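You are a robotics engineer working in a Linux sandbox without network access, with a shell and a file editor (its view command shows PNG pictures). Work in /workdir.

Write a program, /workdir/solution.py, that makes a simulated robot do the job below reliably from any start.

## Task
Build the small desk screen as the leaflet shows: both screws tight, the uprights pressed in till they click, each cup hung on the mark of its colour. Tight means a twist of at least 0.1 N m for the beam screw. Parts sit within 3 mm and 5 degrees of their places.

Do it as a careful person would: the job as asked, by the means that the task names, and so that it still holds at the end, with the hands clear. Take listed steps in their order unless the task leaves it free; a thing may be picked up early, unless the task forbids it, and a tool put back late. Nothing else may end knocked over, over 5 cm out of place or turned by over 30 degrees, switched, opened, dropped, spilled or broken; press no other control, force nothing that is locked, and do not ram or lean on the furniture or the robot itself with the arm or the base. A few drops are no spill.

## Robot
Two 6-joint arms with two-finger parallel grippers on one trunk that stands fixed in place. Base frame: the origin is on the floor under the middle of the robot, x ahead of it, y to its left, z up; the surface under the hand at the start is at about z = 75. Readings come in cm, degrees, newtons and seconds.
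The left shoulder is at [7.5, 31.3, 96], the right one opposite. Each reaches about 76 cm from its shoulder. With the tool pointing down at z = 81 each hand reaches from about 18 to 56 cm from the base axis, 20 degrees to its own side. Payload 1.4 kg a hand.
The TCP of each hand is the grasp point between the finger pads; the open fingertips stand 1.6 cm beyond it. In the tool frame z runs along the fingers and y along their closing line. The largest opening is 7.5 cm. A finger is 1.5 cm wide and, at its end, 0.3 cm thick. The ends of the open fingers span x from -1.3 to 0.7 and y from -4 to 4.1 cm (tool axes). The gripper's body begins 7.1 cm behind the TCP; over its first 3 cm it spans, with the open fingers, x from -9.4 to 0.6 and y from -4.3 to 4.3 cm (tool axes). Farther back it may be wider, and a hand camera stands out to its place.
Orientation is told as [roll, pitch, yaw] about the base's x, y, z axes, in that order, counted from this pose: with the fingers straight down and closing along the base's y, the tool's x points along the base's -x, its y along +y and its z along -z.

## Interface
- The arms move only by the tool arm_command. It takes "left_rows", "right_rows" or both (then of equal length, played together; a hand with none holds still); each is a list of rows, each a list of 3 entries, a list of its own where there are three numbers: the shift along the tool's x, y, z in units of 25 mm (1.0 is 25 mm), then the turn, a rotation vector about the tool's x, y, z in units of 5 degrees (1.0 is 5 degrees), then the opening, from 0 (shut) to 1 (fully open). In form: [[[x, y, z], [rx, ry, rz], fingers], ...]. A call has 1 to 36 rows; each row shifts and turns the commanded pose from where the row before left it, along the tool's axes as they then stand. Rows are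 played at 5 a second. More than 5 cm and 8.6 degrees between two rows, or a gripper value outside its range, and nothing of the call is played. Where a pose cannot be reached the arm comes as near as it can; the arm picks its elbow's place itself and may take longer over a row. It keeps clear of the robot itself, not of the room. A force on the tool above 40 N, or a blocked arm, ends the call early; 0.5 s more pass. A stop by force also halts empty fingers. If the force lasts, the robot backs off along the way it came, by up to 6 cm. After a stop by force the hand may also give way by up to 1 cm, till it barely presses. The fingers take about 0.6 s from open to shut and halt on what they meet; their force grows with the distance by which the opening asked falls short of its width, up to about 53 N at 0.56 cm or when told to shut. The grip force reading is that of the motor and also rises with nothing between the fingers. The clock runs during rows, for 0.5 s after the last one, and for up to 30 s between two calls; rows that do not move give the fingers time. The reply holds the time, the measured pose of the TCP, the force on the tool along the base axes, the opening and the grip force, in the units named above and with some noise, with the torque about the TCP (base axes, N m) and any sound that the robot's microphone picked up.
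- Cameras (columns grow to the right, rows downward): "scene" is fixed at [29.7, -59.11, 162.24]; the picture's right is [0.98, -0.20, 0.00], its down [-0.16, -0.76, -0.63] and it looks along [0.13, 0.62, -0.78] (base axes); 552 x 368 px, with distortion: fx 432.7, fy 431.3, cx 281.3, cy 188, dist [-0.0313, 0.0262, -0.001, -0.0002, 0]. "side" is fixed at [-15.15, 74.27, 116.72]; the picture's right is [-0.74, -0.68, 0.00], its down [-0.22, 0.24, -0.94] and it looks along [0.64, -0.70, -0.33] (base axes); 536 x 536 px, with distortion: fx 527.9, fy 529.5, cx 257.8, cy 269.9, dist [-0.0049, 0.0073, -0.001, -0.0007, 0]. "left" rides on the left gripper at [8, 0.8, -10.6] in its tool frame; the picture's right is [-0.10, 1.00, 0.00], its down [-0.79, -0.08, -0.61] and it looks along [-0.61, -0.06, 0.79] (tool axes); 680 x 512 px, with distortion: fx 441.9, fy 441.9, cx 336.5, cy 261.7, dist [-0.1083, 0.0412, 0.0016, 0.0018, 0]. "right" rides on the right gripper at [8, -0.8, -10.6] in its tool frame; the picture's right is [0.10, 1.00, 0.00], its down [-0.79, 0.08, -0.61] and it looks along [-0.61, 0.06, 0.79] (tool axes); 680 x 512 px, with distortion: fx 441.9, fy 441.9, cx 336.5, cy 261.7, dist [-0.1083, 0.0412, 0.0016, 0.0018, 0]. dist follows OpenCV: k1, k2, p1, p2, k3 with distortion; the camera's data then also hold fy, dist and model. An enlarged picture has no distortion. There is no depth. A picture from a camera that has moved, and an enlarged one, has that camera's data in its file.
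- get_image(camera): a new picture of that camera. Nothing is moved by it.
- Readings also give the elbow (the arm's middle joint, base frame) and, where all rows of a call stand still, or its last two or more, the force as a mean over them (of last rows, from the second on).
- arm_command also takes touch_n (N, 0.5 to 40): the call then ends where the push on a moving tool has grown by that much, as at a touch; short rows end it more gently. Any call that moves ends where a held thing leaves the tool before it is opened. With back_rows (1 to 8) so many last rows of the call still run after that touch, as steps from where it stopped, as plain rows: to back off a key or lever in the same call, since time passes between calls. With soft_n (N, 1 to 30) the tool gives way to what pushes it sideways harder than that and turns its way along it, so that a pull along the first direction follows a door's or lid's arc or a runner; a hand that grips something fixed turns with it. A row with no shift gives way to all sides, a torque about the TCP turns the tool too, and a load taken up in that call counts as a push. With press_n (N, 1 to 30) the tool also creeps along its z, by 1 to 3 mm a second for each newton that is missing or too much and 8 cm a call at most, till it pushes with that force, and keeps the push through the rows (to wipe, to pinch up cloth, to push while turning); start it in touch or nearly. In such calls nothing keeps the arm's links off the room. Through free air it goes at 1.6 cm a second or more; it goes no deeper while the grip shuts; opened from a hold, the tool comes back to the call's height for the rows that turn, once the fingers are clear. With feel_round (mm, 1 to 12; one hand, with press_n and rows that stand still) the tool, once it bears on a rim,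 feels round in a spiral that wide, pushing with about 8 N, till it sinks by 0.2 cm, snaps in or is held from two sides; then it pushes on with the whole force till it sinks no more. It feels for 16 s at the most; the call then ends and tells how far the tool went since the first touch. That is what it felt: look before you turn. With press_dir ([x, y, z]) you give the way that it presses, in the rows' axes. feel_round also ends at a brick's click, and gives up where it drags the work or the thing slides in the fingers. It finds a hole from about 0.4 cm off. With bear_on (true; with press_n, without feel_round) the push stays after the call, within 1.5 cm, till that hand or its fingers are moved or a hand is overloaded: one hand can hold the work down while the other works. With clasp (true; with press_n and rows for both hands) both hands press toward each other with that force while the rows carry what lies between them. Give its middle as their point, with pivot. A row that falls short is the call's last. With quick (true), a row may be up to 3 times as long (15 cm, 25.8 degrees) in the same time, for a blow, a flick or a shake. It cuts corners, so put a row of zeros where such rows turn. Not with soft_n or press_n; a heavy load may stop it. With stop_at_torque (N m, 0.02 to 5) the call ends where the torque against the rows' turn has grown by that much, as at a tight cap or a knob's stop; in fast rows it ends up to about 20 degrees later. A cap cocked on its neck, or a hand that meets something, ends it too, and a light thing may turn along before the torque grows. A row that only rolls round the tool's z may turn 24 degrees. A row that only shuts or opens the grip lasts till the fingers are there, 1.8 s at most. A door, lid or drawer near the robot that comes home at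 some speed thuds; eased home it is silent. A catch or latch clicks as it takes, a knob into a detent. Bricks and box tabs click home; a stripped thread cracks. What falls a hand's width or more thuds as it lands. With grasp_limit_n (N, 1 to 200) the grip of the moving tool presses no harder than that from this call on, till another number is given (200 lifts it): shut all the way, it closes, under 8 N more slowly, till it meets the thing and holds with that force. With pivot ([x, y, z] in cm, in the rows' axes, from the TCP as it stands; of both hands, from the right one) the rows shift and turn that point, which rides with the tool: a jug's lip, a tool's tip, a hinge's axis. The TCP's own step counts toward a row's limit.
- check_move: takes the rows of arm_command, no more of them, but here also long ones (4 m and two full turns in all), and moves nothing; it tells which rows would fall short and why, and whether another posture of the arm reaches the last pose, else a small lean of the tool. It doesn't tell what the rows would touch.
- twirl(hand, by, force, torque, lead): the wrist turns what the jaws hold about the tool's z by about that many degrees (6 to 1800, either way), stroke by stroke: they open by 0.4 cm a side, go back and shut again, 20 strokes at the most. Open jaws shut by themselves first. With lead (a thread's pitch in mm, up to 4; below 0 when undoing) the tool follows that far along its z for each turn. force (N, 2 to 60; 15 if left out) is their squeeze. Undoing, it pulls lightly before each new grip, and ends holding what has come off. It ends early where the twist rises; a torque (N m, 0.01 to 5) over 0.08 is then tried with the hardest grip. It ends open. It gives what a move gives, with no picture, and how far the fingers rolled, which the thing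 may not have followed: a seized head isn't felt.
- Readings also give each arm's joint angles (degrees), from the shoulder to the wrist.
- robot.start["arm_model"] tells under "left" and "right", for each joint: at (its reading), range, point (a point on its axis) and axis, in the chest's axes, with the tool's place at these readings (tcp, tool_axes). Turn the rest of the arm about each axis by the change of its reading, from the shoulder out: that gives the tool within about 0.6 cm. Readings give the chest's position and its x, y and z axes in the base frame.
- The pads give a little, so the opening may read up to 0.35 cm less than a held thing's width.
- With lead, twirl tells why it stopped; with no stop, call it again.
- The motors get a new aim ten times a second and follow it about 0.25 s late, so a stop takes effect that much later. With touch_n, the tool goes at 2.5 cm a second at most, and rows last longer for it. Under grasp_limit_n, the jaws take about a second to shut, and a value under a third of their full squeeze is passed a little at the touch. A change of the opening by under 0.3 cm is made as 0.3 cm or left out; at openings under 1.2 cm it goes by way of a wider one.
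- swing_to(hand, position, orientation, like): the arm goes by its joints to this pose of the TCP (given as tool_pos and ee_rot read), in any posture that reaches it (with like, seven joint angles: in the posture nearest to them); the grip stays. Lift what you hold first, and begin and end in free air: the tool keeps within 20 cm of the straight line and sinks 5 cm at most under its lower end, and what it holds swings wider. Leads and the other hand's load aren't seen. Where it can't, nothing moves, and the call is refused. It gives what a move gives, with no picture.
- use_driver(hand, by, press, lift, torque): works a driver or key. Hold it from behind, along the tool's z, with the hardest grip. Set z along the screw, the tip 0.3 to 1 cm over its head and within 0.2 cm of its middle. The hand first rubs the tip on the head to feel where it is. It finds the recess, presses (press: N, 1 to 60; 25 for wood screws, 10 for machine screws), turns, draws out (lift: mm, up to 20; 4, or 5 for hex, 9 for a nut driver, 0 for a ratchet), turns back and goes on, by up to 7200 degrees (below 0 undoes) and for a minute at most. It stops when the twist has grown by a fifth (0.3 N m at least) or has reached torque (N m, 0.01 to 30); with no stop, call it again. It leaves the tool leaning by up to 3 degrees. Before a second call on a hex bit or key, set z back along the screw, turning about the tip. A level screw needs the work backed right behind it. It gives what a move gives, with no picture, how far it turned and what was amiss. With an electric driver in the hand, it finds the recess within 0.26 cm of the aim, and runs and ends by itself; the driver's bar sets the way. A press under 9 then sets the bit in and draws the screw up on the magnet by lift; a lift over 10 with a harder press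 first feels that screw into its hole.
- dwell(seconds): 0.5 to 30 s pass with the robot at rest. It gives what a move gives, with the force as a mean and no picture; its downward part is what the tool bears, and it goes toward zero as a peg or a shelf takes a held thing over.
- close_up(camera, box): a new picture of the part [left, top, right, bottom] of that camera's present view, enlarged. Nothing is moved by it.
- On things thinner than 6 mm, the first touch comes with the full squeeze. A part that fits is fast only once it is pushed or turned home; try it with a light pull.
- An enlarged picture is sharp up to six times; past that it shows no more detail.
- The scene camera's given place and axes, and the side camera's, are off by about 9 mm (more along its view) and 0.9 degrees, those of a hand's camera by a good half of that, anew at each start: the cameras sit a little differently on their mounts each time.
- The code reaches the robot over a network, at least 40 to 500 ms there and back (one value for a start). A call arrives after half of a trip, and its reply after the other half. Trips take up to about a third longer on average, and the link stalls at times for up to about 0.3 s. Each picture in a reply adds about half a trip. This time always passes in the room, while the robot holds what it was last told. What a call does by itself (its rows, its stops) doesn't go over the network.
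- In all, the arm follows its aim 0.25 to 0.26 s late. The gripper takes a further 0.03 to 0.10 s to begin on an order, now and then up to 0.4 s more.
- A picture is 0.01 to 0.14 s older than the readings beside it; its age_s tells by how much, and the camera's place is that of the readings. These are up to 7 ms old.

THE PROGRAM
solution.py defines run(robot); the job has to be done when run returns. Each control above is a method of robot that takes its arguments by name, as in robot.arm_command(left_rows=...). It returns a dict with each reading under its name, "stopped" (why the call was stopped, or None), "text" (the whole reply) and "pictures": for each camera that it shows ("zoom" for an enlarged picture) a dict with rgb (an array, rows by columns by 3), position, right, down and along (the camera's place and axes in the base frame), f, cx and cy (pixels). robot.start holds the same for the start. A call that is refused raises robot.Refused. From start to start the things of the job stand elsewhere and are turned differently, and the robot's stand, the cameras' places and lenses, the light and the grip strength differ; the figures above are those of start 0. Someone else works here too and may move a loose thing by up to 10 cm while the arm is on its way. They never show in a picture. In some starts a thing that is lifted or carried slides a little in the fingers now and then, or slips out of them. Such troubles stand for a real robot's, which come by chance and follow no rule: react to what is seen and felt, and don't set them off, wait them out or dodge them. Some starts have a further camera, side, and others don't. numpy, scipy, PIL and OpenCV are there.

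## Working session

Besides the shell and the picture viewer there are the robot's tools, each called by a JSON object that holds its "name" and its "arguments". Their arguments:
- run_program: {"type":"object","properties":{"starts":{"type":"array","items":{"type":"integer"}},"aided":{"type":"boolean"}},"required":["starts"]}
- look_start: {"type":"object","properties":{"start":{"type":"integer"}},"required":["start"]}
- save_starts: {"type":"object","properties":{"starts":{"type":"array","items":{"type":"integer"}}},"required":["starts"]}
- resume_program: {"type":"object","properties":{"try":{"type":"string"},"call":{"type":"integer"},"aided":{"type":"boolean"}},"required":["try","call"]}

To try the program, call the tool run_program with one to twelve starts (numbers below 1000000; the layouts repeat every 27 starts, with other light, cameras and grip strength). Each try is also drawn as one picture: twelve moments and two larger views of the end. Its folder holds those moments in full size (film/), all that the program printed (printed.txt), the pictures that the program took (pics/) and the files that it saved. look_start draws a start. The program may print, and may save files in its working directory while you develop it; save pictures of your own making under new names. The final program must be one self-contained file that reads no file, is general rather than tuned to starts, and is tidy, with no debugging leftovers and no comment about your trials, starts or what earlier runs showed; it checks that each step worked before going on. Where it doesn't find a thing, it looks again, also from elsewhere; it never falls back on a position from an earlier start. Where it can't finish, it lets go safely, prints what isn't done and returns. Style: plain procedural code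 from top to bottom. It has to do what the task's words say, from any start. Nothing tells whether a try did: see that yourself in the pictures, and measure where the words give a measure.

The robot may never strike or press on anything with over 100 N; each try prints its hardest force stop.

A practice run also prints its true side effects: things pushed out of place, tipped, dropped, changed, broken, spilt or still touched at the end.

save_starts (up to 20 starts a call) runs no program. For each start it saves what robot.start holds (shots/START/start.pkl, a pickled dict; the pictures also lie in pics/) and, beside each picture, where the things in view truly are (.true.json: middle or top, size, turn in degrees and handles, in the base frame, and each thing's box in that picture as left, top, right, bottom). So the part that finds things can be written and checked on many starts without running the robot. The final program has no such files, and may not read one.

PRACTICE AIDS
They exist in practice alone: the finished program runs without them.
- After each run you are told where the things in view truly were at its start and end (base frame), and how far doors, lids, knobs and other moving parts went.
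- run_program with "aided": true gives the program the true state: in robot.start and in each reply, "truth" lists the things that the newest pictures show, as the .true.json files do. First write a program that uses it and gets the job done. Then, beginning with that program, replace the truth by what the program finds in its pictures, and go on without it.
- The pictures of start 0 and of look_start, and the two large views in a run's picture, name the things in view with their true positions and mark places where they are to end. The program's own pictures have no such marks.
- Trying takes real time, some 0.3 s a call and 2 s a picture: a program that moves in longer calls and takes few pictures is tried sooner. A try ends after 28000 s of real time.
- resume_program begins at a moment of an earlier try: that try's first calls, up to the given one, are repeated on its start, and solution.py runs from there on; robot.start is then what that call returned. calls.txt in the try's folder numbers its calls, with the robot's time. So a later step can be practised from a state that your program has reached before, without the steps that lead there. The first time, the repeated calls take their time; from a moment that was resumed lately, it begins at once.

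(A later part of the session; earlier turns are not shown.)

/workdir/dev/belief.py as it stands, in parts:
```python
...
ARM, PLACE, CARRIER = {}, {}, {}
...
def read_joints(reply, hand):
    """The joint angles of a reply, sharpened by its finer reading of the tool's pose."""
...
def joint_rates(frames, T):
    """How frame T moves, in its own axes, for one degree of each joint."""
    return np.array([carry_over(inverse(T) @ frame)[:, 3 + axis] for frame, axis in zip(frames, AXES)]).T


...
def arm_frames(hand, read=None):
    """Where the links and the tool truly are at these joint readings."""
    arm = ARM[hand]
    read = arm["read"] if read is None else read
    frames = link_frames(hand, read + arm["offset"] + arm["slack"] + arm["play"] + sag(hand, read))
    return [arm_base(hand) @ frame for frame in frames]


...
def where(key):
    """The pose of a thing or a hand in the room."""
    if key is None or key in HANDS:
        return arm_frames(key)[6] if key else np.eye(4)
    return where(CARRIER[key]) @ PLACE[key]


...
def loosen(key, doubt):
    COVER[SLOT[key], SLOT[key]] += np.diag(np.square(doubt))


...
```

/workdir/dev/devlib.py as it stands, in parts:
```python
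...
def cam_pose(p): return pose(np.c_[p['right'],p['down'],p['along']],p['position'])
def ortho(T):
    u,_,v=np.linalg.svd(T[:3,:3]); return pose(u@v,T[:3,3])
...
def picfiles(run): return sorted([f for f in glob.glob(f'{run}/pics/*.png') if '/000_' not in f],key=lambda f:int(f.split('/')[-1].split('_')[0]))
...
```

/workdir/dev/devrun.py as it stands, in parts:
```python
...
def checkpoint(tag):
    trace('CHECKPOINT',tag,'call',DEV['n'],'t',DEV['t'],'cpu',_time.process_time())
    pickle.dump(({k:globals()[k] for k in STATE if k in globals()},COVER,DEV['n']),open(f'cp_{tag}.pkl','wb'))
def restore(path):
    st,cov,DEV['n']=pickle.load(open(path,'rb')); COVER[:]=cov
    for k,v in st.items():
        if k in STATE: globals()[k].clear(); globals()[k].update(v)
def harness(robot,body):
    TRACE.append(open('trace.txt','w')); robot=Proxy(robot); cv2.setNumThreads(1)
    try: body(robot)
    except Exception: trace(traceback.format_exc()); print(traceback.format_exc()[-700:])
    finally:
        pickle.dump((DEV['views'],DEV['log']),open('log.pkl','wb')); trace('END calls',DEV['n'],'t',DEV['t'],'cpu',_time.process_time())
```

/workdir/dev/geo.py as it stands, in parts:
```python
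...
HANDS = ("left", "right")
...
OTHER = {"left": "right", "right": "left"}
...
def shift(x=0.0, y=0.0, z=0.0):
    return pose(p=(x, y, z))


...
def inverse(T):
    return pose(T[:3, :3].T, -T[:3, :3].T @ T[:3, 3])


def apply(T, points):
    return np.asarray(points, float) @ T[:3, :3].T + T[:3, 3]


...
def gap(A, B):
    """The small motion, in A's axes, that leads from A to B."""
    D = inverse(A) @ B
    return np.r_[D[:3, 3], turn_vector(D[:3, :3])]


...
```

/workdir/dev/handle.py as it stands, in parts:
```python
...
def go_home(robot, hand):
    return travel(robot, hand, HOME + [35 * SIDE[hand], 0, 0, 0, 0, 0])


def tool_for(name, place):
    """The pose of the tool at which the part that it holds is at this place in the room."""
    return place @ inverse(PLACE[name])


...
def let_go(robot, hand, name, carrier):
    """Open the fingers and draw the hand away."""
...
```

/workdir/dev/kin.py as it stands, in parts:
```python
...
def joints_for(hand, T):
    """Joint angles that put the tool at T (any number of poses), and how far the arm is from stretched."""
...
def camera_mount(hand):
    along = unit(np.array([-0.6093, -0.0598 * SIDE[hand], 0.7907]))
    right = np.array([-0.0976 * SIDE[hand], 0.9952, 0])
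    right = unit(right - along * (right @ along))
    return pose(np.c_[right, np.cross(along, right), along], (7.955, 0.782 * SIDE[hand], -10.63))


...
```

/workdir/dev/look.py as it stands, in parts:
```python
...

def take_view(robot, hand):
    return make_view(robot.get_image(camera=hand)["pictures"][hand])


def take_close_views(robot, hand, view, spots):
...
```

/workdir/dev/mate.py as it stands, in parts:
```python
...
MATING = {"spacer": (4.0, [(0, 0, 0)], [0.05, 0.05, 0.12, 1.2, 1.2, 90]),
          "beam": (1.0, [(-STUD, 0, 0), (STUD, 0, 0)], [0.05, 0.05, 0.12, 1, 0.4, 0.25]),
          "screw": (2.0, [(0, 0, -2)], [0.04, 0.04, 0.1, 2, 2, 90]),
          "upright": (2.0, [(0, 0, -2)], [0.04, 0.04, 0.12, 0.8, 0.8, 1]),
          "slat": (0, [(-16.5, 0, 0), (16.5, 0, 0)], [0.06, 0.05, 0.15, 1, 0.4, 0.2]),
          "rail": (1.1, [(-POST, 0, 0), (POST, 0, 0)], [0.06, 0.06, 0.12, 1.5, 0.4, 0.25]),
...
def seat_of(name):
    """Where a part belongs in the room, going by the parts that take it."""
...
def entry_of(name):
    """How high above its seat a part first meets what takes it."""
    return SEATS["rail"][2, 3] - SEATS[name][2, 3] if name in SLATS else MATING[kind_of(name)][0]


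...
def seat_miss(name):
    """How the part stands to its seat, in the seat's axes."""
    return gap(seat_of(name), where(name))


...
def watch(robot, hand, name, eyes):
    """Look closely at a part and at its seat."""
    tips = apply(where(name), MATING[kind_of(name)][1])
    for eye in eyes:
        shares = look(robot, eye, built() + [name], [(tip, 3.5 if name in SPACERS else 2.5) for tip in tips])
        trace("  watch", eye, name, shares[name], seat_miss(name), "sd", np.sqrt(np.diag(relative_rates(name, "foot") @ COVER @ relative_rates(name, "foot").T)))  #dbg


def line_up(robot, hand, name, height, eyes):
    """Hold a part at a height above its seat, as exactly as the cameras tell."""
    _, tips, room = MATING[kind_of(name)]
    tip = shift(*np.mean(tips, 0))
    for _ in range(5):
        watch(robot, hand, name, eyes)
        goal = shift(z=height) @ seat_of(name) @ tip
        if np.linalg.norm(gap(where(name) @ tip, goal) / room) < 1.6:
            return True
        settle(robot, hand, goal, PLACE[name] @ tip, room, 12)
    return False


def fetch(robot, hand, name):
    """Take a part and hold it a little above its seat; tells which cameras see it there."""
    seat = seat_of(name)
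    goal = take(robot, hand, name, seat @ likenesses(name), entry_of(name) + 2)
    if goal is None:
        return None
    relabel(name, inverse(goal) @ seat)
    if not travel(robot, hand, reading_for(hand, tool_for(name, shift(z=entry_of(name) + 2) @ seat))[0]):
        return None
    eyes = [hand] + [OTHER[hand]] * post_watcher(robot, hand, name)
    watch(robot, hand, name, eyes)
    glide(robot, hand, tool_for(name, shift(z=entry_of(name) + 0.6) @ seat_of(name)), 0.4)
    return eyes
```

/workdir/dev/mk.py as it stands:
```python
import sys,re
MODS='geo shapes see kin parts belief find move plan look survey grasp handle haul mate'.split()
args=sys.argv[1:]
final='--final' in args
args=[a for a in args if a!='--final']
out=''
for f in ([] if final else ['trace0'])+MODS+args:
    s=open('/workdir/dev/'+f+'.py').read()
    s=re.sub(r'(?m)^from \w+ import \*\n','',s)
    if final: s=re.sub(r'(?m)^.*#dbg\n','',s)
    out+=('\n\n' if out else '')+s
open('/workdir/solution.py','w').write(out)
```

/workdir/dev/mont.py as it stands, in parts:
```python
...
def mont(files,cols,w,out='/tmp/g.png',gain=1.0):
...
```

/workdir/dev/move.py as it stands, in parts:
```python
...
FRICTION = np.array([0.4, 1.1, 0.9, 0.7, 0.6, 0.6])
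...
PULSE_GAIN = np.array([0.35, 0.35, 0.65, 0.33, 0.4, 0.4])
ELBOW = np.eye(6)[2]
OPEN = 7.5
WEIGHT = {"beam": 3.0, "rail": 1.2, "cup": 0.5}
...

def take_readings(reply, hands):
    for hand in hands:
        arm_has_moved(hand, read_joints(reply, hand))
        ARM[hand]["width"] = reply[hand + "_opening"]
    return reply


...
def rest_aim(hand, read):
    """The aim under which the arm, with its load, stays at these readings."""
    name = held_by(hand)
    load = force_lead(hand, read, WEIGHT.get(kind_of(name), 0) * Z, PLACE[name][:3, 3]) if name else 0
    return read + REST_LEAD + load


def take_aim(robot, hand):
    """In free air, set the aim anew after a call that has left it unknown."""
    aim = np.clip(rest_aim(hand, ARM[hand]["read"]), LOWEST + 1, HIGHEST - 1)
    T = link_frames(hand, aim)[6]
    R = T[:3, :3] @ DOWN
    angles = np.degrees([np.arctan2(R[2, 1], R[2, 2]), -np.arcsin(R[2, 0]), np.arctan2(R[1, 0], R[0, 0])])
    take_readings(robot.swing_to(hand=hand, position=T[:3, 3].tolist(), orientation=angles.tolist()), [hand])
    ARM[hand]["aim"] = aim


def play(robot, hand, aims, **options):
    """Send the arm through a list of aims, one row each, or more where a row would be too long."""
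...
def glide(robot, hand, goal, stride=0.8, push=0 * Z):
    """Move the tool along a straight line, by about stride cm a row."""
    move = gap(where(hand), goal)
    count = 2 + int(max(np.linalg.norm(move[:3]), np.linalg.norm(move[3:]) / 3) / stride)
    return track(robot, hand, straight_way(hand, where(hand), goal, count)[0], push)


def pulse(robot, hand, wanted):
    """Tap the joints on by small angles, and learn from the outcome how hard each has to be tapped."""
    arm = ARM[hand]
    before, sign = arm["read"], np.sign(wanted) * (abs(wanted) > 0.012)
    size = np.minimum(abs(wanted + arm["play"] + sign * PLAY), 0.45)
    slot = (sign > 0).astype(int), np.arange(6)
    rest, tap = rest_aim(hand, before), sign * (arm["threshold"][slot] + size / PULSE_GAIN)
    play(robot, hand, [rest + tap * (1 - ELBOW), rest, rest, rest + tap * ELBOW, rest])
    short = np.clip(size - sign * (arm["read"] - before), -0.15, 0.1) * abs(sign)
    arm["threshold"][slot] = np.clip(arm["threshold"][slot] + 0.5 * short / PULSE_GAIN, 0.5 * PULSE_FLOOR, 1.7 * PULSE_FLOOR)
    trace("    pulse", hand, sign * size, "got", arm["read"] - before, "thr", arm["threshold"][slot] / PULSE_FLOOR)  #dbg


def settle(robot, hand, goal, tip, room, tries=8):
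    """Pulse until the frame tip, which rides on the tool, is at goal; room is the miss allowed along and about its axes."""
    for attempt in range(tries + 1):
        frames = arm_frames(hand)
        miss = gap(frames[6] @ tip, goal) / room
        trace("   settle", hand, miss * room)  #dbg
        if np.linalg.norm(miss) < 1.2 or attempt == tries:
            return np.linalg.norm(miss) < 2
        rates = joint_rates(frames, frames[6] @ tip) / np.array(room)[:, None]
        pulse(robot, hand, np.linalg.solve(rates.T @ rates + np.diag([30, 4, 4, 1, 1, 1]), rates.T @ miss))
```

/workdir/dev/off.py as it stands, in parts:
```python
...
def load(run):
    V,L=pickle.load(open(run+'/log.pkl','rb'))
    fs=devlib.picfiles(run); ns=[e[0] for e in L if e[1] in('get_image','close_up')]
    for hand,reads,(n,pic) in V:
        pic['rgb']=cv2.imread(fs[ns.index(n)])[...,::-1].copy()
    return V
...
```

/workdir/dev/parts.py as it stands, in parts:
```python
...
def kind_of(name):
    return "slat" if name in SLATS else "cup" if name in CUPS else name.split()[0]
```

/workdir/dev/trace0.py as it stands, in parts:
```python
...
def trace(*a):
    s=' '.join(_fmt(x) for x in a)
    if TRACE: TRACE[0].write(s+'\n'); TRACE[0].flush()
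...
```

```bash
cd /workdir; grep -v "follow\|SHOW\|pulse" runs/022*/trace.txt | cut -c1-250; ls runs/022*/
```

```text
  travel right [-35.00 0.00 105.00 65.00 0.00 0.00] corners 2
  track right 26 miss [0.20 -0.21 -0.41 0.21 0.02 0.06]
  grasp left spacer 1 merit 7.45 8.00 8.00 at [-0.56 -0.10 2.83] lean 45.00 5.20
  travel left [-0.79 70.82 38.42 24.90 11.34 11.66] corners 3
  track left 29 miss [0.21 -0.67 0.50 -0.10 0.07 0.01]
  is there spacer 1 0.93 0.92
  track left 6 miss [0.07 -0.43 0.13 0.64 0.10 -0.02]
  is there spacer 1 0.87 0.55
  track left 4 miss [0.11 -0.13 -0.65 0.46 -0.13 -0.10]
   settle left [0.49 0.01 0.29 -0.28 0.18 -0.14]
   settle left [1.94 0.24 0.71 -0.60 1.69 0.30]
   settle left [1.27 0.15 0.46 -0.37 0.61 0.13]
   settle left [-0.43 -0.05 -0.11 -0.07 -1.49 -0.29]
   settle left [-0.17 0.02 -0.15 -0.18 -0.97 -0.11]
   settle left [0.10 0.04 0.02 -0.19 -0.90 -0.08]
  gripped spacer 1 5.10 5.20 [0.00 -0.01 0.00 0.13 0.98 0.10]
  track left 5 miss [-0.04 1.02 -0.12 0.13 0.00 -0.01] spacer 1 [0.00 -0.46 -0.28 -0.50 0.07 0.00]
  track left 6 miss [0.01 0.91 0.90 -0.34 -0.03 -0.00] spacer 1 [0.00 -0.46 -0.28 -0.48 0.07 -0.00]
  in hand spacer 1 [-0.09 -0.02 -0.08 0.64 -0.37 0.16] 5.10
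  travel left [-14.42 47.06 72.86 64.97 -45.09 -98.04] corners 3
  track left 37 miss [0.08 -0.44 0.23 0.00 0.84 0.23] spacer 1 [0.00 -0.30 -0.16 0.04 -0.32 -0.00]
  viewpoint right [46.51 9.79 80.08] 13 [31.63 -5.59 95.02] 1.28 1.00
  travel right [21.05 38.40 113.25 7.52 53.27 -83.63] corners 2
  track right 25 miss [0.01 -0.40 0.18 0.11 -0.86 0.03]
  watch left spacer 1 0.98 [-0.34 -0.11 6.06 -0.48 0.79 0.04] sd [0.06 0.03 0.03 0.19 0.14 3.66]
  watch right spacer 1 0.79 [-0.23 -0.03 6.01 -0.49 0.65 -4.48] sd [0.03 0.02 0.01 0.15 0.11 2.62]
  track left 5 miss [-0.06 0.50 0.11 -0.10 0.81 -0.21] spacer 1 [0.00 -0.30 -0.17 0.00 -0.32 -0.00]
  watch left spacer 1 0.98 [-0.13 -0.31 4.04 -0.74 0.48 -0.66] sd [0.04 0.03 0.02 0.14 0.10 2.60]
  watch right spacer 1 0.68 [-0.04 -0.26 4.01 -0.73 0.42 -1.52] sd [0.02 0.01 0.01 0.13 0.09 2.18]
   settle left [0.03 0.25 0.25 0.73 -0.42 1.52]
   settle left [0.17 0.08 0.16 0.41 -0.64 1.49]
   settle left [0.13 0.09 0.15 0.48 -0.58 1.52]
   settle left [0.10 0.06 0.11 0.43 -0.61 1.58]
   settle left [0.07 0.04 0.09 0.37 -0.52 1.57]
   settle left [0.05 0.07 0.08 0.44 -0.47 1.57]
   settle left [0.15 -0.15 -0.10 0.03 -0.57 1.56]
   settle left [0.08 -0.09 -0.08 0.15 -0.43 1.58]
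   settle left [-0.14 0.14 0.12 0.56 -0.13 1.63]
   settle left [-0.01 -0.04 0.03 0.12 -0.45 1.62]
  watch left spacer 1 0.96 [-0.05 0.08 4.30 0.04 0.40 -4.76] sd [0.04 0.03 0.02 0.12 0.08 1.40]
  watch right spacer 1 0.93 [-0.08 0.07 4.31 0.02 0.41 -5.20] sd [0.02 0.01 0.01 0.11 0.08 1.24]
   settle left [0.08 -0.07 -0.06 -0.02 -0.41 5.20]
   settle left [-0.22 0.28 0.29 0.59 0.06 5.11]
   settle left [-0.14 0.21 0.12 0.37 -0.12 5.09]
   settle left [-0.08 0.13 0.10 0.17 -0.22 5.08]
   settle left [0.01 0.05 0.05 -0.01 -0.35 5.05]
   settle left [-0.01 0.08 0.12 -0.01 -0.29 5.01]
   settle left [0.00 0.06 0.05 -0.10 -0.36 4.89]
   settle left [-0.00 0.07 0.04 0.02 -0.27 4.66]
   settle left [0.04 0.02 0.05 -0.09 -0.37 4.66]
  watch left spacer 1 0.97 [-0.03 -0.03 4.23 0.10 0.25 -4.77] sd [0.04 0.02 0.02 0.10 0.07 1.14]
  watch right spacer 1 0.58 [-0.02 -0.03 4.23 0.10 0.23 -5.07] sd [0.02 0.01 0.01 0.10 0.07 1.07]
CHECKPOINT lined call 223 t 398.10 cpu 4.78
REPLY 224 arm_command the left tool went since the first touch: [0.01, -0.02, 0.01]
FEEL 417.90 [-0.33 0.45 3.82 4.40 -0.95 -5.07] (-4.50 0.00 7.40)
  watch left spacer 1 0.96 [-0.10 0.63 4.01 4.71 -1.16 -5.36] sd [0.04 0.02 0.02 0.10 0.07 1.02]
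  watch right spacer 1 0.55 [-0.09 0.64 4.00 4.71 -1.18 -5.43] sd [0.02 0.01 0.01 0.09 0.06 1.01]
AIM [-0.04 0.67 4.11 4.93 -1.32 -5.61]
  watch left spacer 1 0.98 [-0.12 0.61 4.05 4.79 -1.17 -5.70] sd [0.03 0.02 0.01 0.09 0.06 0.96]
  watch right spacer 1 0.00 [-0.12 0.61 4.05 4.79 -1.17 -5.83] sd [0.03 0.02 0.01 0.09 0.06 0.96]
END calls 233 t 419.80 cpu 6.17
calls.txt
cp_lined.pkl
film
film.png
log.pkl
ov_0172_left.jpg
ov_0174_left.jpg
ov_0184_left.jpg
ov_0190_left.jpg
ov_0191_left.jpg
ov_0192_right.jpg
ov_0193_right.jpg
ov_0195_left.jpg
ov_0196_left.jpg
ov_0197_right.jpg
ov_0198_right.jpg
ov_0208_left.jpg
ov_0209_left.jpg
ov_0210_right.jpg
ov_0211_right.jpg
ov_0220_left.jpg
ov_0221_left.jpg
ov_0222_right.jpg
ov_0223_right.jpg
ov_0225_left.jpg
ov_0226_left.jpg
ov_0227_right.jpg
ov_0228_right.jpg
ov_0230_left.jpg
ov_0231_left.jpg
ov_0232_right.jpg
ov_0233_right.jpg
pics
printed.txt
solution.py
trace.txt
```

```bash
cd /workdir/dev; python3 -c "
import mont
mont.mont(['../runs/022_start0/ov_%04d_%s.jpg'%(n,h) for n,h in((220,'left'),(221,'left'),(222,'right'),(223,'right'),(225,'left'),(226,'left'),(227,'right'),(228,'right'))],4,450)"
```

```text
(no output)
```

View /tmp/g.png

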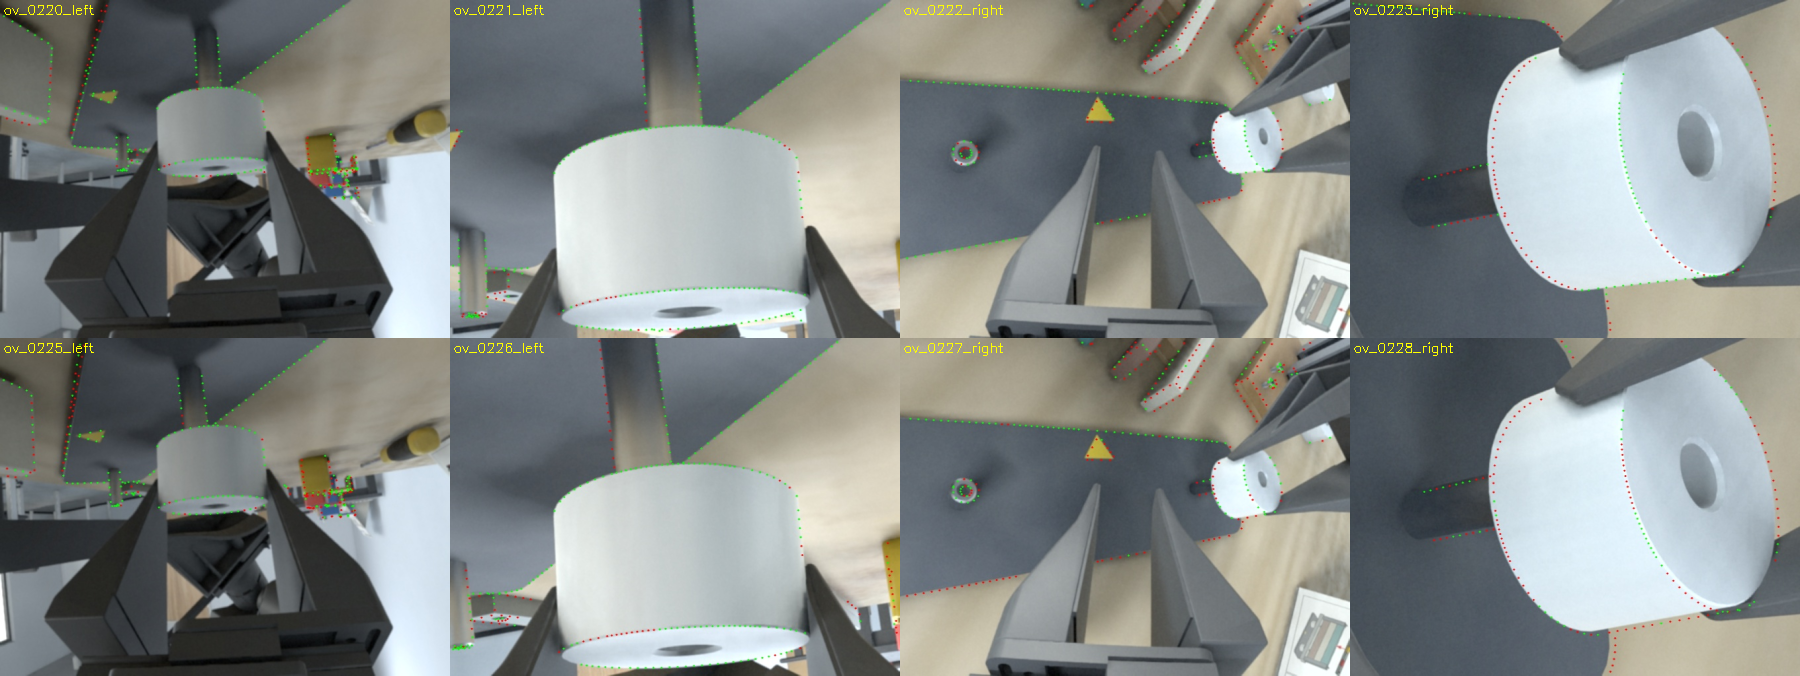

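```bash
cd /workdir/dev; cat > t9.py <<'E'
import pickle,glob,numpy as np,sys
np.set_printoptions(precision=3,suppress=True,linewidth=190,sign=' ',floatmode='fixed')
O=sum([pickle.load(open(f,'rb')) for f in sorted(glob.glob(f'/workdir/runs/020*/probe.pkl'))],[])
for pi in range(3):
    A=np.array([o[2] for o in O if o[0]==pi]); G=np.array([o[3] for o in O if o[0]==pi])
    P=np.roll(A,1,0)
    Xm=np.c_[A,np.ones(len(A))]
    B=np.linalg.lstsq(Xm,G,rcond=None)[0]; print(pi); print(B.T); R=G-Xm@B; print('res',R.std(0),'auto',(R[1:]*R[:-1]).mean(0)/R.var(0)); print('corr',np.corrcoef(R.T)[0])
G=np.array([o[3] for o in O]); print(G[:40,0])
E
python3 t9.py; grep pulse ../runs/022*/trace.txt | tail -19 | cut -c1-130
```

```text
0
[[ 0.019 -0.002 -0.000  0.000 -0.000  0.006  0.003]
 [-0.001  0.122  0.002  0.001  0.007  0.004  0.100]
 [ 0.013 -0.007  0.218  0.002 -0.022  0.015  0.129]
 [-0.013  0.014  0.008  0.130  0.003 -0.002  0.039]
 [-0.007  0.005  0.005 -0.005  0.111  0.005  0.012]
 [ 0.019  0.002  0.003  0.001 -0.006  0.085 -0.001]]
res [ 0.063  0.188  0.222  0.119  0.090  0.081] auto [-0.152  0.034  0.133  0.063  0.038  0.084]
corr [ 1.000  0.086  0.008 -0.034 -0.170 -0.189]
1
[[ 0.017  0.001 -0.003  0.001  0.001  0.004  0.008]
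 [ 0.000  0.057  0.016 -0.013 -0.011 -0.000  0.064]
 [-0.046  0.001  0.202  0.000  0.004  0.005  0.125]
 [ 0.004 -0.003 -0.001  0.134 -0.001 -0.002  0.002]
 [-0.011 -0.005  0.004  0.003  0.117  0.001 -0.028]
 [-0.008 -0.000 -0.002 -0.002 -0.003  0.114 -0.007]]
res [ 0.048  0.125  0.240  0.146  0.100  0.089] auto [-0.128  0.064  0.035  0.072 -0.059 -0.038]
corr [ 1.000  0.134  0.022 -0.072 -0.168 -0.150]
2
[[ 0.036  0.002  0.001  0.004 -0.001  0.005  0.005]
 [ 0.027  0.217  0.002 -0.012  0.001  0.010  0.082]
 [ 0.029  0.006  0.207  0.016  0.027  0.012  0.109]
 [-0.005 -0.008  0.005  0.149 -0.005  0.000  0.033]
 [-0.001 -0.005  0.002 -0.002  0.076 -0.003  0.032]
 [ 0.002 -0.001 -0.007 -0.002 -0.012  0.120 -0.019]]
res [ 0.073  0.218  0.225  0.129  0.067  0.102] auto [-0.009  0.066 -0.052  0.078  0.023  0.056]
corr [ 1.000  0.086 -0.005  0.072 -0.025 -0.269]
[-0.165 -0.085  0.145 -0.148  0.044 -0.091 -0.002  0.003  0.032  0.003  0.046  0.011  0.040  0.046  0.135 -0.048  0.014  0.124 -0.046  0.002  0.104 -0.022  0.081 -0.057  0.001  0.082 -0.021
 -0.011  0.032 -0.023  0.179 -0.012  0.073  0.230  0.113 -0.105  0.086 -0.061  0.039 -0.031]
    pulse left [-0.00 -0.26 -0.19 -0.42 0.29 0.04] got [-0.04 0.15 -0.43 -0.41 0.17 0.07] thr [1.00 1.08 0.92 1.16 1.11 0.91]
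    pulse left [-0.00 -0.27 -0.05 0.18 0.15 -0.00] got [0.03 -0.06 -0.69 0.70 0.02 0.02] thr [1.00 1.17 0.85 0.70 1.23 1.00]
    pulse left [-0.21 -0.23 -0.19 -0.15 -0.45 -0.21] got [-0.18 0.05 -0.34 -0.16 -0.10 -0.19] thr [1.04 1.25 0.77 1.14 1.20 1.02]
    pulse left [-0.03 -0.17 -0.00 0.24 -0.45 0.22] got [-0.05 -0.07 -0.01 0.18 -0.07 0.13] thr [1.02 1.34 0.77 0.79 1.31 1.02]
    pulse left [-0.02 -0.10 -0.02 0.09 -0.45 0.00] got [-0.06 -0.06 -0.02 0.02 -0.03 -0.02] thr [0.95 1.37 0.77 0.90 1.43 1.02]
    pulse left [-0.00 -0.05 -0.00 0.08 -0.37 0.10] got [0.06 0.00 0.03 0.00 -0.12 0.03] thr [0.95 1.42 0.77 1.01 1.54 1.09]
    pulse left [0.00 -0.05 -0.00 0.08 -0.27 0.00] got [-0.03 -0.01 -0.01 0.10 0.02 -0.01] thr [0.95 1.46 0.77 0.98 1.65 1.02]
    pulse left [0.00 -0.04 -0.04 0.00 -0.29 -0.00] got [0.00 0.01 -0.41 -0.02 -0.17 0.00] thr [0.95 1.50 0.69 1.14 1.70 1.02]
    pulse left [0.00 0.16 0.19 0.26 -0.12 0.00] got [-0.06 0.02 0.14 0.12 -0.04 -0.00] thr [0.95 0.92 1.05 1.14 1.70 1.02]
    pulse left [0.00 0.11 0.08 0.11 -0.05 -0.15] got [-0.05 -0.02 0.51 0.01 0.01 0.02] thr [0.95 1.00 0.97 1.29 1.70 1.14]
    pulse left [0.35 -0.11 -0.17 -0.29 0.00 -0.18] got [0.22 -0.14 0.00 -0.52 0.01 -0.02] thr [1.14 1.48 0.74 0.91 1.70 1.25]
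    pulse left [0.00 0.14 0.06 0.20 -0.08 0.10] got [0.04 -0.02 0.90 -0.20 -0.00 0.20] thr [0.95 1.08 0.90 1.44 1.70 0.98]
    pulse left [0.08 -0.23 -0.30 -0.33 -0.12 0.01] got [0.09 -0.19 -0.14 -0.03 0.01 -0.04] thr [1.14 1.51 0.79 1.06 1.70 1.04]
    pulse left [0.00 -0.06 -0.15 -0.32 -0.14 0.06] got [0.02 -0.02 -0.01 -0.20 -0.07 0.03] thr [0.95 1.55 0.85 1.21 1.70 1.07]
    pulse left [0.00 -0.05 -0.10 -0.17 -0.10 0.06] got [0.03 -0.00 -0.12 -0.11 0.00 -0.00] thr [0.95 1.59 0.84 1.31 1.70 1.15]
    pulse left [-0.00 -0.01 -0.04 -0.02 -0.15 0.09] got [0.02 0.00 0.25 -0.17 -0.06 0.03] thr [0.95 1.60 0.89 1.09 1.70 1.21]
    pulse left [0.00 -0.08 -0.14 -0.02 -0.15 0.09] got [-0.07 -0.20 0.18 -0.23 0.01 0.18] thr [0.95 1.50 0.94 0.86 1.70 1.11]
    pulse left [-0.00 -0.00 -0.11 -0.05 -0.14 0.10] got [-0.01 -0.01 0.00 -0.07 -0.00 0.32] thr [0.95 1.50 0.99 0.84 1.70 0.94]
    pulse left [-0.00 -0.00 -0.10 -0.07 -0.14 0.06] got [0.02 -0.01 0.02 -0.17 0.01 -0.02] thr [0.95 1.50 1.04 0.68 1.70 1.03]
```

```bash
cd /workdir/dev; ls ../runs/022*/pics | head -70 | tr '\n' ' '; cat $(ls ../runs/022*/pics/*right.json | tail -1); cat > t10.py <<'E'
from devrun import *
import glob,json,devlib
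np.set_printoptions(precision=3,suppress=True,linewidth=190,sign=' ',floatmode='fixed')
run=glob.glob('/workdir/runs/022*')[0]
fs=[f for f in devlib.picfiles(run) if 'right' in f]
g0=None
for f in fs:
    im=cv2.imread(f,0).astype(np.float32); j=json.load(open(f[:-3]+'json'))
    C=devlib.ortho(devlib.cam_pose(j)); q=joints_for('right',C@inverse(camera_mount('right')))[0]
    if g0 is None: g0,C0,q0=im,C,q
    out=[]
    for x,y in((300,150),(90,230),(450,50)):
        r=cv2.matchTemplate(im[y-45:y+45,x-45:x+45],g0[y-35:y+35,x-35:x+35],cv2.TM_CCOEFF_NORMED); r=cv2.resize(r,None,fx=16,fy=16,interpolation=cv2.INTER_CUBIC)
        k=np.array(cv2.minMaxLoc(r)[3]); out.append((k+0.5)/16-10.5)
    P=C0[:3,3]+C0[:3,:3]@[(300-336)/442,(150-261)/442,1]*22
    a,b=apply(inverse(C0),P),apply(inverse(C),P)
    print(f.split('/')[-1],q-q0,'pred',442*(b[:2]/b[2]-a[:2]/a[2]),'seen',*out)
E
python3 t10.py
```

```text
200_right.json 200_right.png 206_left.json 206_left.png 208_left.json 208_left.png 219_left.json 219_left.png 226_left.json 226_left.png 227_zoom.json 227_zoom.png 228_right.json 228_right.png 229_zoom.json 229_zoom.png 231_left.json 231_left.png 232_zoom.json 232_zoom.png 233_right.json 233_right.png 234_zoom.json 234_zoom.png 245_left.json 245_left.png 246_zoom.json 246_zoom.png 247_right.json 247_right.png 248_zoom.json 248_zoom.png 258_left.json 258_left.png 259_zoom.json 259_zoom.png 260_right.json 260_right.png 261_zoom.json 261_zoom.png 264_left.json 264_left.png 265_zoom.json 265_zoom.png 266_right.json 266_right.png 267_zoom.json 267_zoom.png 269_left.json 269_left.png 270_zoom.json 270_zoom.png 271_right.json 271_right.png 272_zoom.json 272_zoom.png {"position": [33.22, -6.58, 96.16], "right": [0.752, 0.4232, 0.5055], "down": [0.5653, -0.8083, -0.1643], "along":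 [0.3391, 0.4093, -0.847], "f": 441.9, "cx": 336.5, "cy": 261.7, "fy": 441.9, "dist": [-0.1083, 0.0412, 0.0016, 0.0018, 0], "model": "radial", "age_s": 0.048}200_right.png [ 0.000  0.000  0.000  0.000  0.000  0.000] pred [ 0.000  0.000] seen [ 0.031  0.031] [ 0.031  0.031] [ 0.031  0.031]
228_right.png [ -29.007    3.240   19.444  -46.355   49.502 -131.935] pred [-201.652  108.334] seen [10.344 -2.406] [ 10.344 -10.344] [-10.344 -10.344]
233_right.png [ -29.007    3.238   19.442  -46.361   49.500 -131.928] pred [-201.776  108.269] seen [10.344 -2.406] [ 10.344 -10.344] [-10.344 -10.344]
247_right.png [ -29.015    3.210   19.413  -46.342   49.488 -131.913] pred [-202.440  107.992] seen [10.344 -2.594] [ 10.344 -10.344] [-10.344 -10.344]
260_right.png [ -29.007    3.186   19.470  -46.485   49.465 -132.015] pred [-202.956  108.087] seen [10.344 -3.219] [ 10.344 -10.344] [-10.344 -10.344]
266_right.png [ -29.010    3.174   19.383  -46.461   49.460 -132.014] pred [-204.447  107.804] seen [10.344 -3.156] [ 10.344 -10.344] [-10.344 -10.344]
271_right.png [ -29.015    3.188   19.355  -46.450   49.464 -132.008] pred [-204.718  107.690] seen [10.344 -3.281] [ 10.344 -10.344] [-10.344 -10.344]
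```

```bash
cd /workdir/dev; sed -i "s/if 'right' in f\]/if 'right' in f][1:]/" t10.py; python3 t10.py; python3 - <<'E'
from devrun import *
np.set_printoptions(precision=2,suppress=True,linewidth=190,sign=' ',floatmode='fixed')
V,L=pickle.load(open('/workdir/runs/022_start0/log.pkl','rb'))
for n,name,k,r,a in L:
    if n>=189 and 'right_tool_pos' in r and n%2: print(n,r['time'],read_joints(r,'right'),r['right_tool_pos'],r['right_ft_force'])
E
```

```text
228_right.png [ 0.000  0.000  0.000  0.000  0.000  0.000] pred [ 0.000  0.000] seen [-0.031 -0.031] [ 0.031  0.031] [-0.344  0.469]
233_right.png [-0.000 -0.002 -0.002 -0.006 -0.003  0.007] pred [-0.083 -0.042] seen [-0.219 -0.094] [-0.219 -0.156] [-0.469  0.406]
247_right.png [-0.008 -0.030 -0.031  0.013 -0.015  0.021] pred [-0.733 -0.206] seen [-0.656 -0.344] [-0.781 -0.469] [-0.594 -0.531]
260_right.png [-0.000 -0.054  0.027 -0.130 -0.038 -0.080] pred [-1.205 -0.309] seen [-1.594 -0.594] [-1.844 -0.844] [-1.531 -0.594]
266_right.png [-0.003 -0.066 -0.061 -0.106 -0.042 -0.079] pred [-2.562 -0.484] seen [-3.094 -1.094] [-3.594 -1.594] [-3.406 -0.406]
271_right.png [-0.008 -0.051 -0.089 -0.095 -0.038 -0.073] pred [-2.774 -0.607] seen [-3.281 -1.281] [-4.094 -1.719] [-3.469 -0.531]
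189 365.4 [ 21.04  37.99 113.43   7.61  52.42 -83.61] [37.47, -0.92, 84.85] [-0.3, -0.2, 0.2]
199 371.5 [ 21.05  37.98 113.42   7.61  52.40 -83.58] [37.48, -0.92, 84.85] [0.5, -0.4, -0.1]
201 374.7 [ 21.05  37.97 113.42   7.61  52.40 -83.58] [37.48, -0.92, 84.86] [0.2, -0.1, -1.1]
203 377.8 [ 21.05  37.97 113.41   7.61  52.40 -83.58] [37.49, -0.92, 84.86] [0.2, 0.0, 0.2]
205 381.0 [ 21.05  37.93 113.43   7.62  52.38 -83.59] [37.49, -0.92, 84.87] [-0.2, 0.0, 0.3]
207 384.2 [ 21.04  37.93 113.43   7.60  52.39 -83.59] [37.49, -0.92, 84.87] [0.0, 0.6, -0.1]
213 388.4 [ 21.04  37.92 113.42   7.60  52.39 -83.59] [37.5, -0.92, 84.88] [0.6, 0.2, -1.1]
215 391.8 [ 21.04  37.92 113.42   7.60  52.39 -83.59] [37.5, -0.92, 84.88] [-0.1, 0.5, 0.4]
217 395.0 [ 21.01  37.96 113.38   7.58  52.38 -83.60] [37.54, -0.91, 84.86] [-1.4, -1.4, -0.1]
219 398.1 [ 21.01  37.95 113.37   7.58  52.38 -83.60] [37.55, -0.91, 84.87] [0.1, -0.7, 0.1]
229 419.8 [ 21.01  37.92 113.29   7.59  52.37 -83.61] [37.59, -0.89, 84.93] [-0.4, 0.6, 0.2]
```

```bash
cd /workdir/dev; python3 - <<'E'
s=open('move.py').read()
s=s.replace('''def take_readings(reply, hands):
    for hand in hands:''','''def take_readings(reply):
    for hand in HANDS:''')
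s=s.replace(", [hand])\n",")\n")
s=s.replace('''ELBOW = np.eye(6)[2]
''','''JOINT_SETS = [[3, 4, 5], [0, 3, 4, 5], [1, 3, 4, 5], [0, 1, 3, 4, 5], [0, 1, 2, 3, 4, 5]]
SHOULDER, ELBOW = np.eye(6)[1:3]
''')
s=s.replace('''    play(robot, hand, [rest + tap * (1 - ELBOW), rest, rest, rest + tap * ELBOW, rest])
''','''    play(robot, hand, [rest + tap * (1 - ELBOW), rest] + [rest, rest + tap * ELBOW, rest] * bool(tap @ ELBOW))
''')
i=s.index('def settle')
s=s[:i]+'''def settle(robot, hand, goal, tip, room, tries=10):
    """Pulse until the frame tip, which rides on the tool, is at goal; room is the miss allowed along and about its axes.

    The wrist's joints answer a pulse best, so the others are used only where it can't do without them.
    """
    for attempt in range(tries + 1):
        frames = arm_frames(hand)
        miss = gap(frames[6] @ tip, goal) / room
        trace("   settle", hand, miss * room)  #dbg
        if np.linalg.norm(miss) < 1.2 or attempt == tries:
            return np.linalg.norm(miss) < 2
        for joints in JOINT_SETS:
            rates, wanted = joint_rates(frames, frames[6] @ tip)[:, joints] / np.array(room)[:, None], np.zeros(6)
            wanted[joints] = np.linalg.solve(rates.T @ rates + 0.5 * np.eye(len(joints)), rates.T @ miss)
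            if np.linalg.norm(miss - rates @ wanted[joints]) < 0.9:
                break
        pulse(robot, hand, wanted)
'''
open('move.py','w').write(s)
s=open('look.py').read()
s=s.replace('''def take_view(robot, hand):
''','''def take_view(robot, hand):
    for arm in HANDS:
        loosen((arm, "slack"), np.full(6, 0.025))
''')
open('look.py','w').write(s)
s=open('mate.py').read()
i=s.index('def line_up'); j=s.index('def fetch')
s=s[:i]+'''def tip_of(name):
    return shift(*np.mean(MATING[kind_of(name)][1], 0))


def shoulder_line(hand, name):
    """How far the part's tip moves for one degree of the shoulder."""
    return joint_rates(arm_frames(hand), shift(*(where(name) @ tip_of(name))[:3, 3]))[:3] @ SHOULDER


def line_up(robot, hand, name, eyes, aside):
    """Hold a part just above its seat, where a turn of the shoulder alone will bring it in."""
    room, tip = MATING[kind_of(name)][2], tip_of(name)
    for attempt in range(5):
        line = shoulder_line(hand, name)
        goal = shift(*(aside + entry_of(name) * Z + 0.25 * line / line[2])) @ seat_of(name) @ tip
        if attempt and np.linalg.norm(gap(where(name) @ tip, goal) / room) < 1.6:
            return True
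        settle(robot, hand, goal, PLACE[name] @ tip, room, 14)
        watch(robot, hand, name, eyes)
    return False


def dip(robot, hand, name, depth):
    """Lower the part by the shoulder alone, till it is this deep in or clearly bears on something."""
    for extra in (0.2, 0.6, 1.0, 1.5, 2.0):
        left = seat_miss(name)[2] - entry_of(name) + depth
        if left < 0.05:
            break
        rest, angle = rest_aim(hand, ARM[hand]["read"]), left / -shoulder_line(hand, name)[2]
        play(robot, hand, [rest + SHOULDER * (FRICTION + extra + angle / 2)] * 2 + [rest + SHOULDER * angle / 2])
        trace("   dip", extra, seat_miss(name))  #dbg


'''+s[j:]
s=s.replace('''    tips = apply(where(name), MATING[kind_of(name)][1])
    for eye in eyes:''','''    tips = apply(where(name), MATING[kind_of(name)][1])
    loosen(name, [0.01, 0.01, 0.01, 0.1, 0.1, 0.1])
    for eye in eyes:''')
open('mate.py','w').write(s)
E
cat > x1.py <<'E'
def put(robot,hand,name):
    eyes=fetch(robot,hand,name); checkpoint('fetched_'+name)
    for k in range(6):
        trace('LINED',line_up(robot,hand,name,eyes,0*Z))
        dip(robot,hand,name,0.35)
        watch(robot,hand,name,eyes)
        if seat_miss(name)[2]<entry_of(name)-0.15: break
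    else: print(name,'not in'); return False
    print(name,'in after',k+1)
    for k in range(8):
        h=seat_miss(name)[2]
        if h<0.1: break
        glide(robot,hand,tool_for(name,shift(z=max(h-1.5,-0.1))@seat_of(name)),0.3,-3*Z); trace('LOWER',seat_miss(name))
    watch(robot,hand,name,eyes); checkpoint('down_'+name)
    go_home(robot,OTHER[hand])
    let_go(robot,hand,name,'foot'); loosen(name,[0.1,0.1,0.5,1,1,1]); watch(robot,hand,name,[hand]); checkpoint('done_'+name)
    return True
def body(robot):
    restore('/workdir/runs/021_start0/cp_haul.pkl')
    go_home(robot,'right')
    put(robot,'left','spacer 1') and put(robot,'left','spacer 2') and go_home(robot,'left') and put(robot,'right','beam')
def run(robot): harness(robot,body)
E
python3 mk.py devrun x1
```

```text
(no output)
```

{"name": "resume_program", "arguments": {"try": "021_start0", "call": 167, "aided": true}}

```text
start 0: the program ran to its end; ended at 572 s after 199 calls; force stops 0; side effects: none; picture: runs/023_start0/film.png
truly, at the start (base frame, cm): screen foot middle [61.5, 7.0, 77.4], turned -90.0 degrees; round spacer middle [72.6, 31.4, 76.5], turned -164.0 degrees; round spacer middle [63.0, 36.4, 76.5], turned -167.0 degrees; short beam middle [42.4, -13.1, 76.2], turned -84.0 degrees; felt slat middle [34.7, 29.9, 77.8], turned -92.0 degrees; felt slat middle [38.5, 29.8, 77.8], turned -92.0 degrees; felt slat middle [30.9, 30.0, 77.8], turned -92.0 degrees; top rail middle [33.5, -12.7, 75.7], turned -92.0 degrees; pen cup middle [53.1, -14.9, 79.4], turned -84.0 degrees; clip cup middle [52.9, -22.1, 77.7], turned -92.0 degrees; note cup middle [52.6, -33.1, 78.4], turned -83.0 degrees; beam screw middle [49.5, 32.5, 77.2], turned 172.0 degrees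; grooved upright middle [53.8, 41.5, 84.5], turned -98.0 degrees; beam screw middle [49.0, 28.5, 77.2], turned 172.0 degrees; grooved upright middle [53.0, 35.5, 84.5], turned -98.0 degrees; slat rest middle [34.7, 29.9, 76.0], turned -92.0 degrees
truly, at the end (base frame, cm): screen foot middle [38.8, 4.1, 77.4], turned -140.0 degrees; round spacer middle [46.4, 10.5, 77.3], turned 74.0 degrees; round spacer middle [31.1, -2.3, 77.3], turned 78.0 degrees; short beam middle [38.9, 4.1, 80.0], turned -140.0 degrees; felt slat middle [34.7, 29.9, 77.8], turned -92.0 degrees; felt slat middle [38.5, 29.8, 77.8], turned -92.0 degrees; felt slat middle [30.9, 30.0, 77.8], turned -92.0 degrees; top rail middle [26.2, -31.1, 75.7], turned -86.0 degrees; pen cup middle [54.9, -43.8, 79.4], turned -89.0 degrees; clip cup middle [52.9, -22.1, 77.7], turned -92.0 degrees; note cup middle [52.6, -33.1, 78.4], turned -83.0 degrees; beam screw middle [49.5, 32.5, 77.2], turned 172.0 degrees; grooved upright middle [53.8, 41.5, 84.5], turned -98.0 degrees; beam screw middle [49.0, 28.5, 77.2], turned 172.0 degrees; grooved upright middle [53.0, 35.5, 84.5], turned -98.0 degrees; slat rest middle [34.7, 29.9, 76.0], turned -92.0 degrees
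spacer 1 in after 1
spacer 2 in after 1
beam in after 1
```

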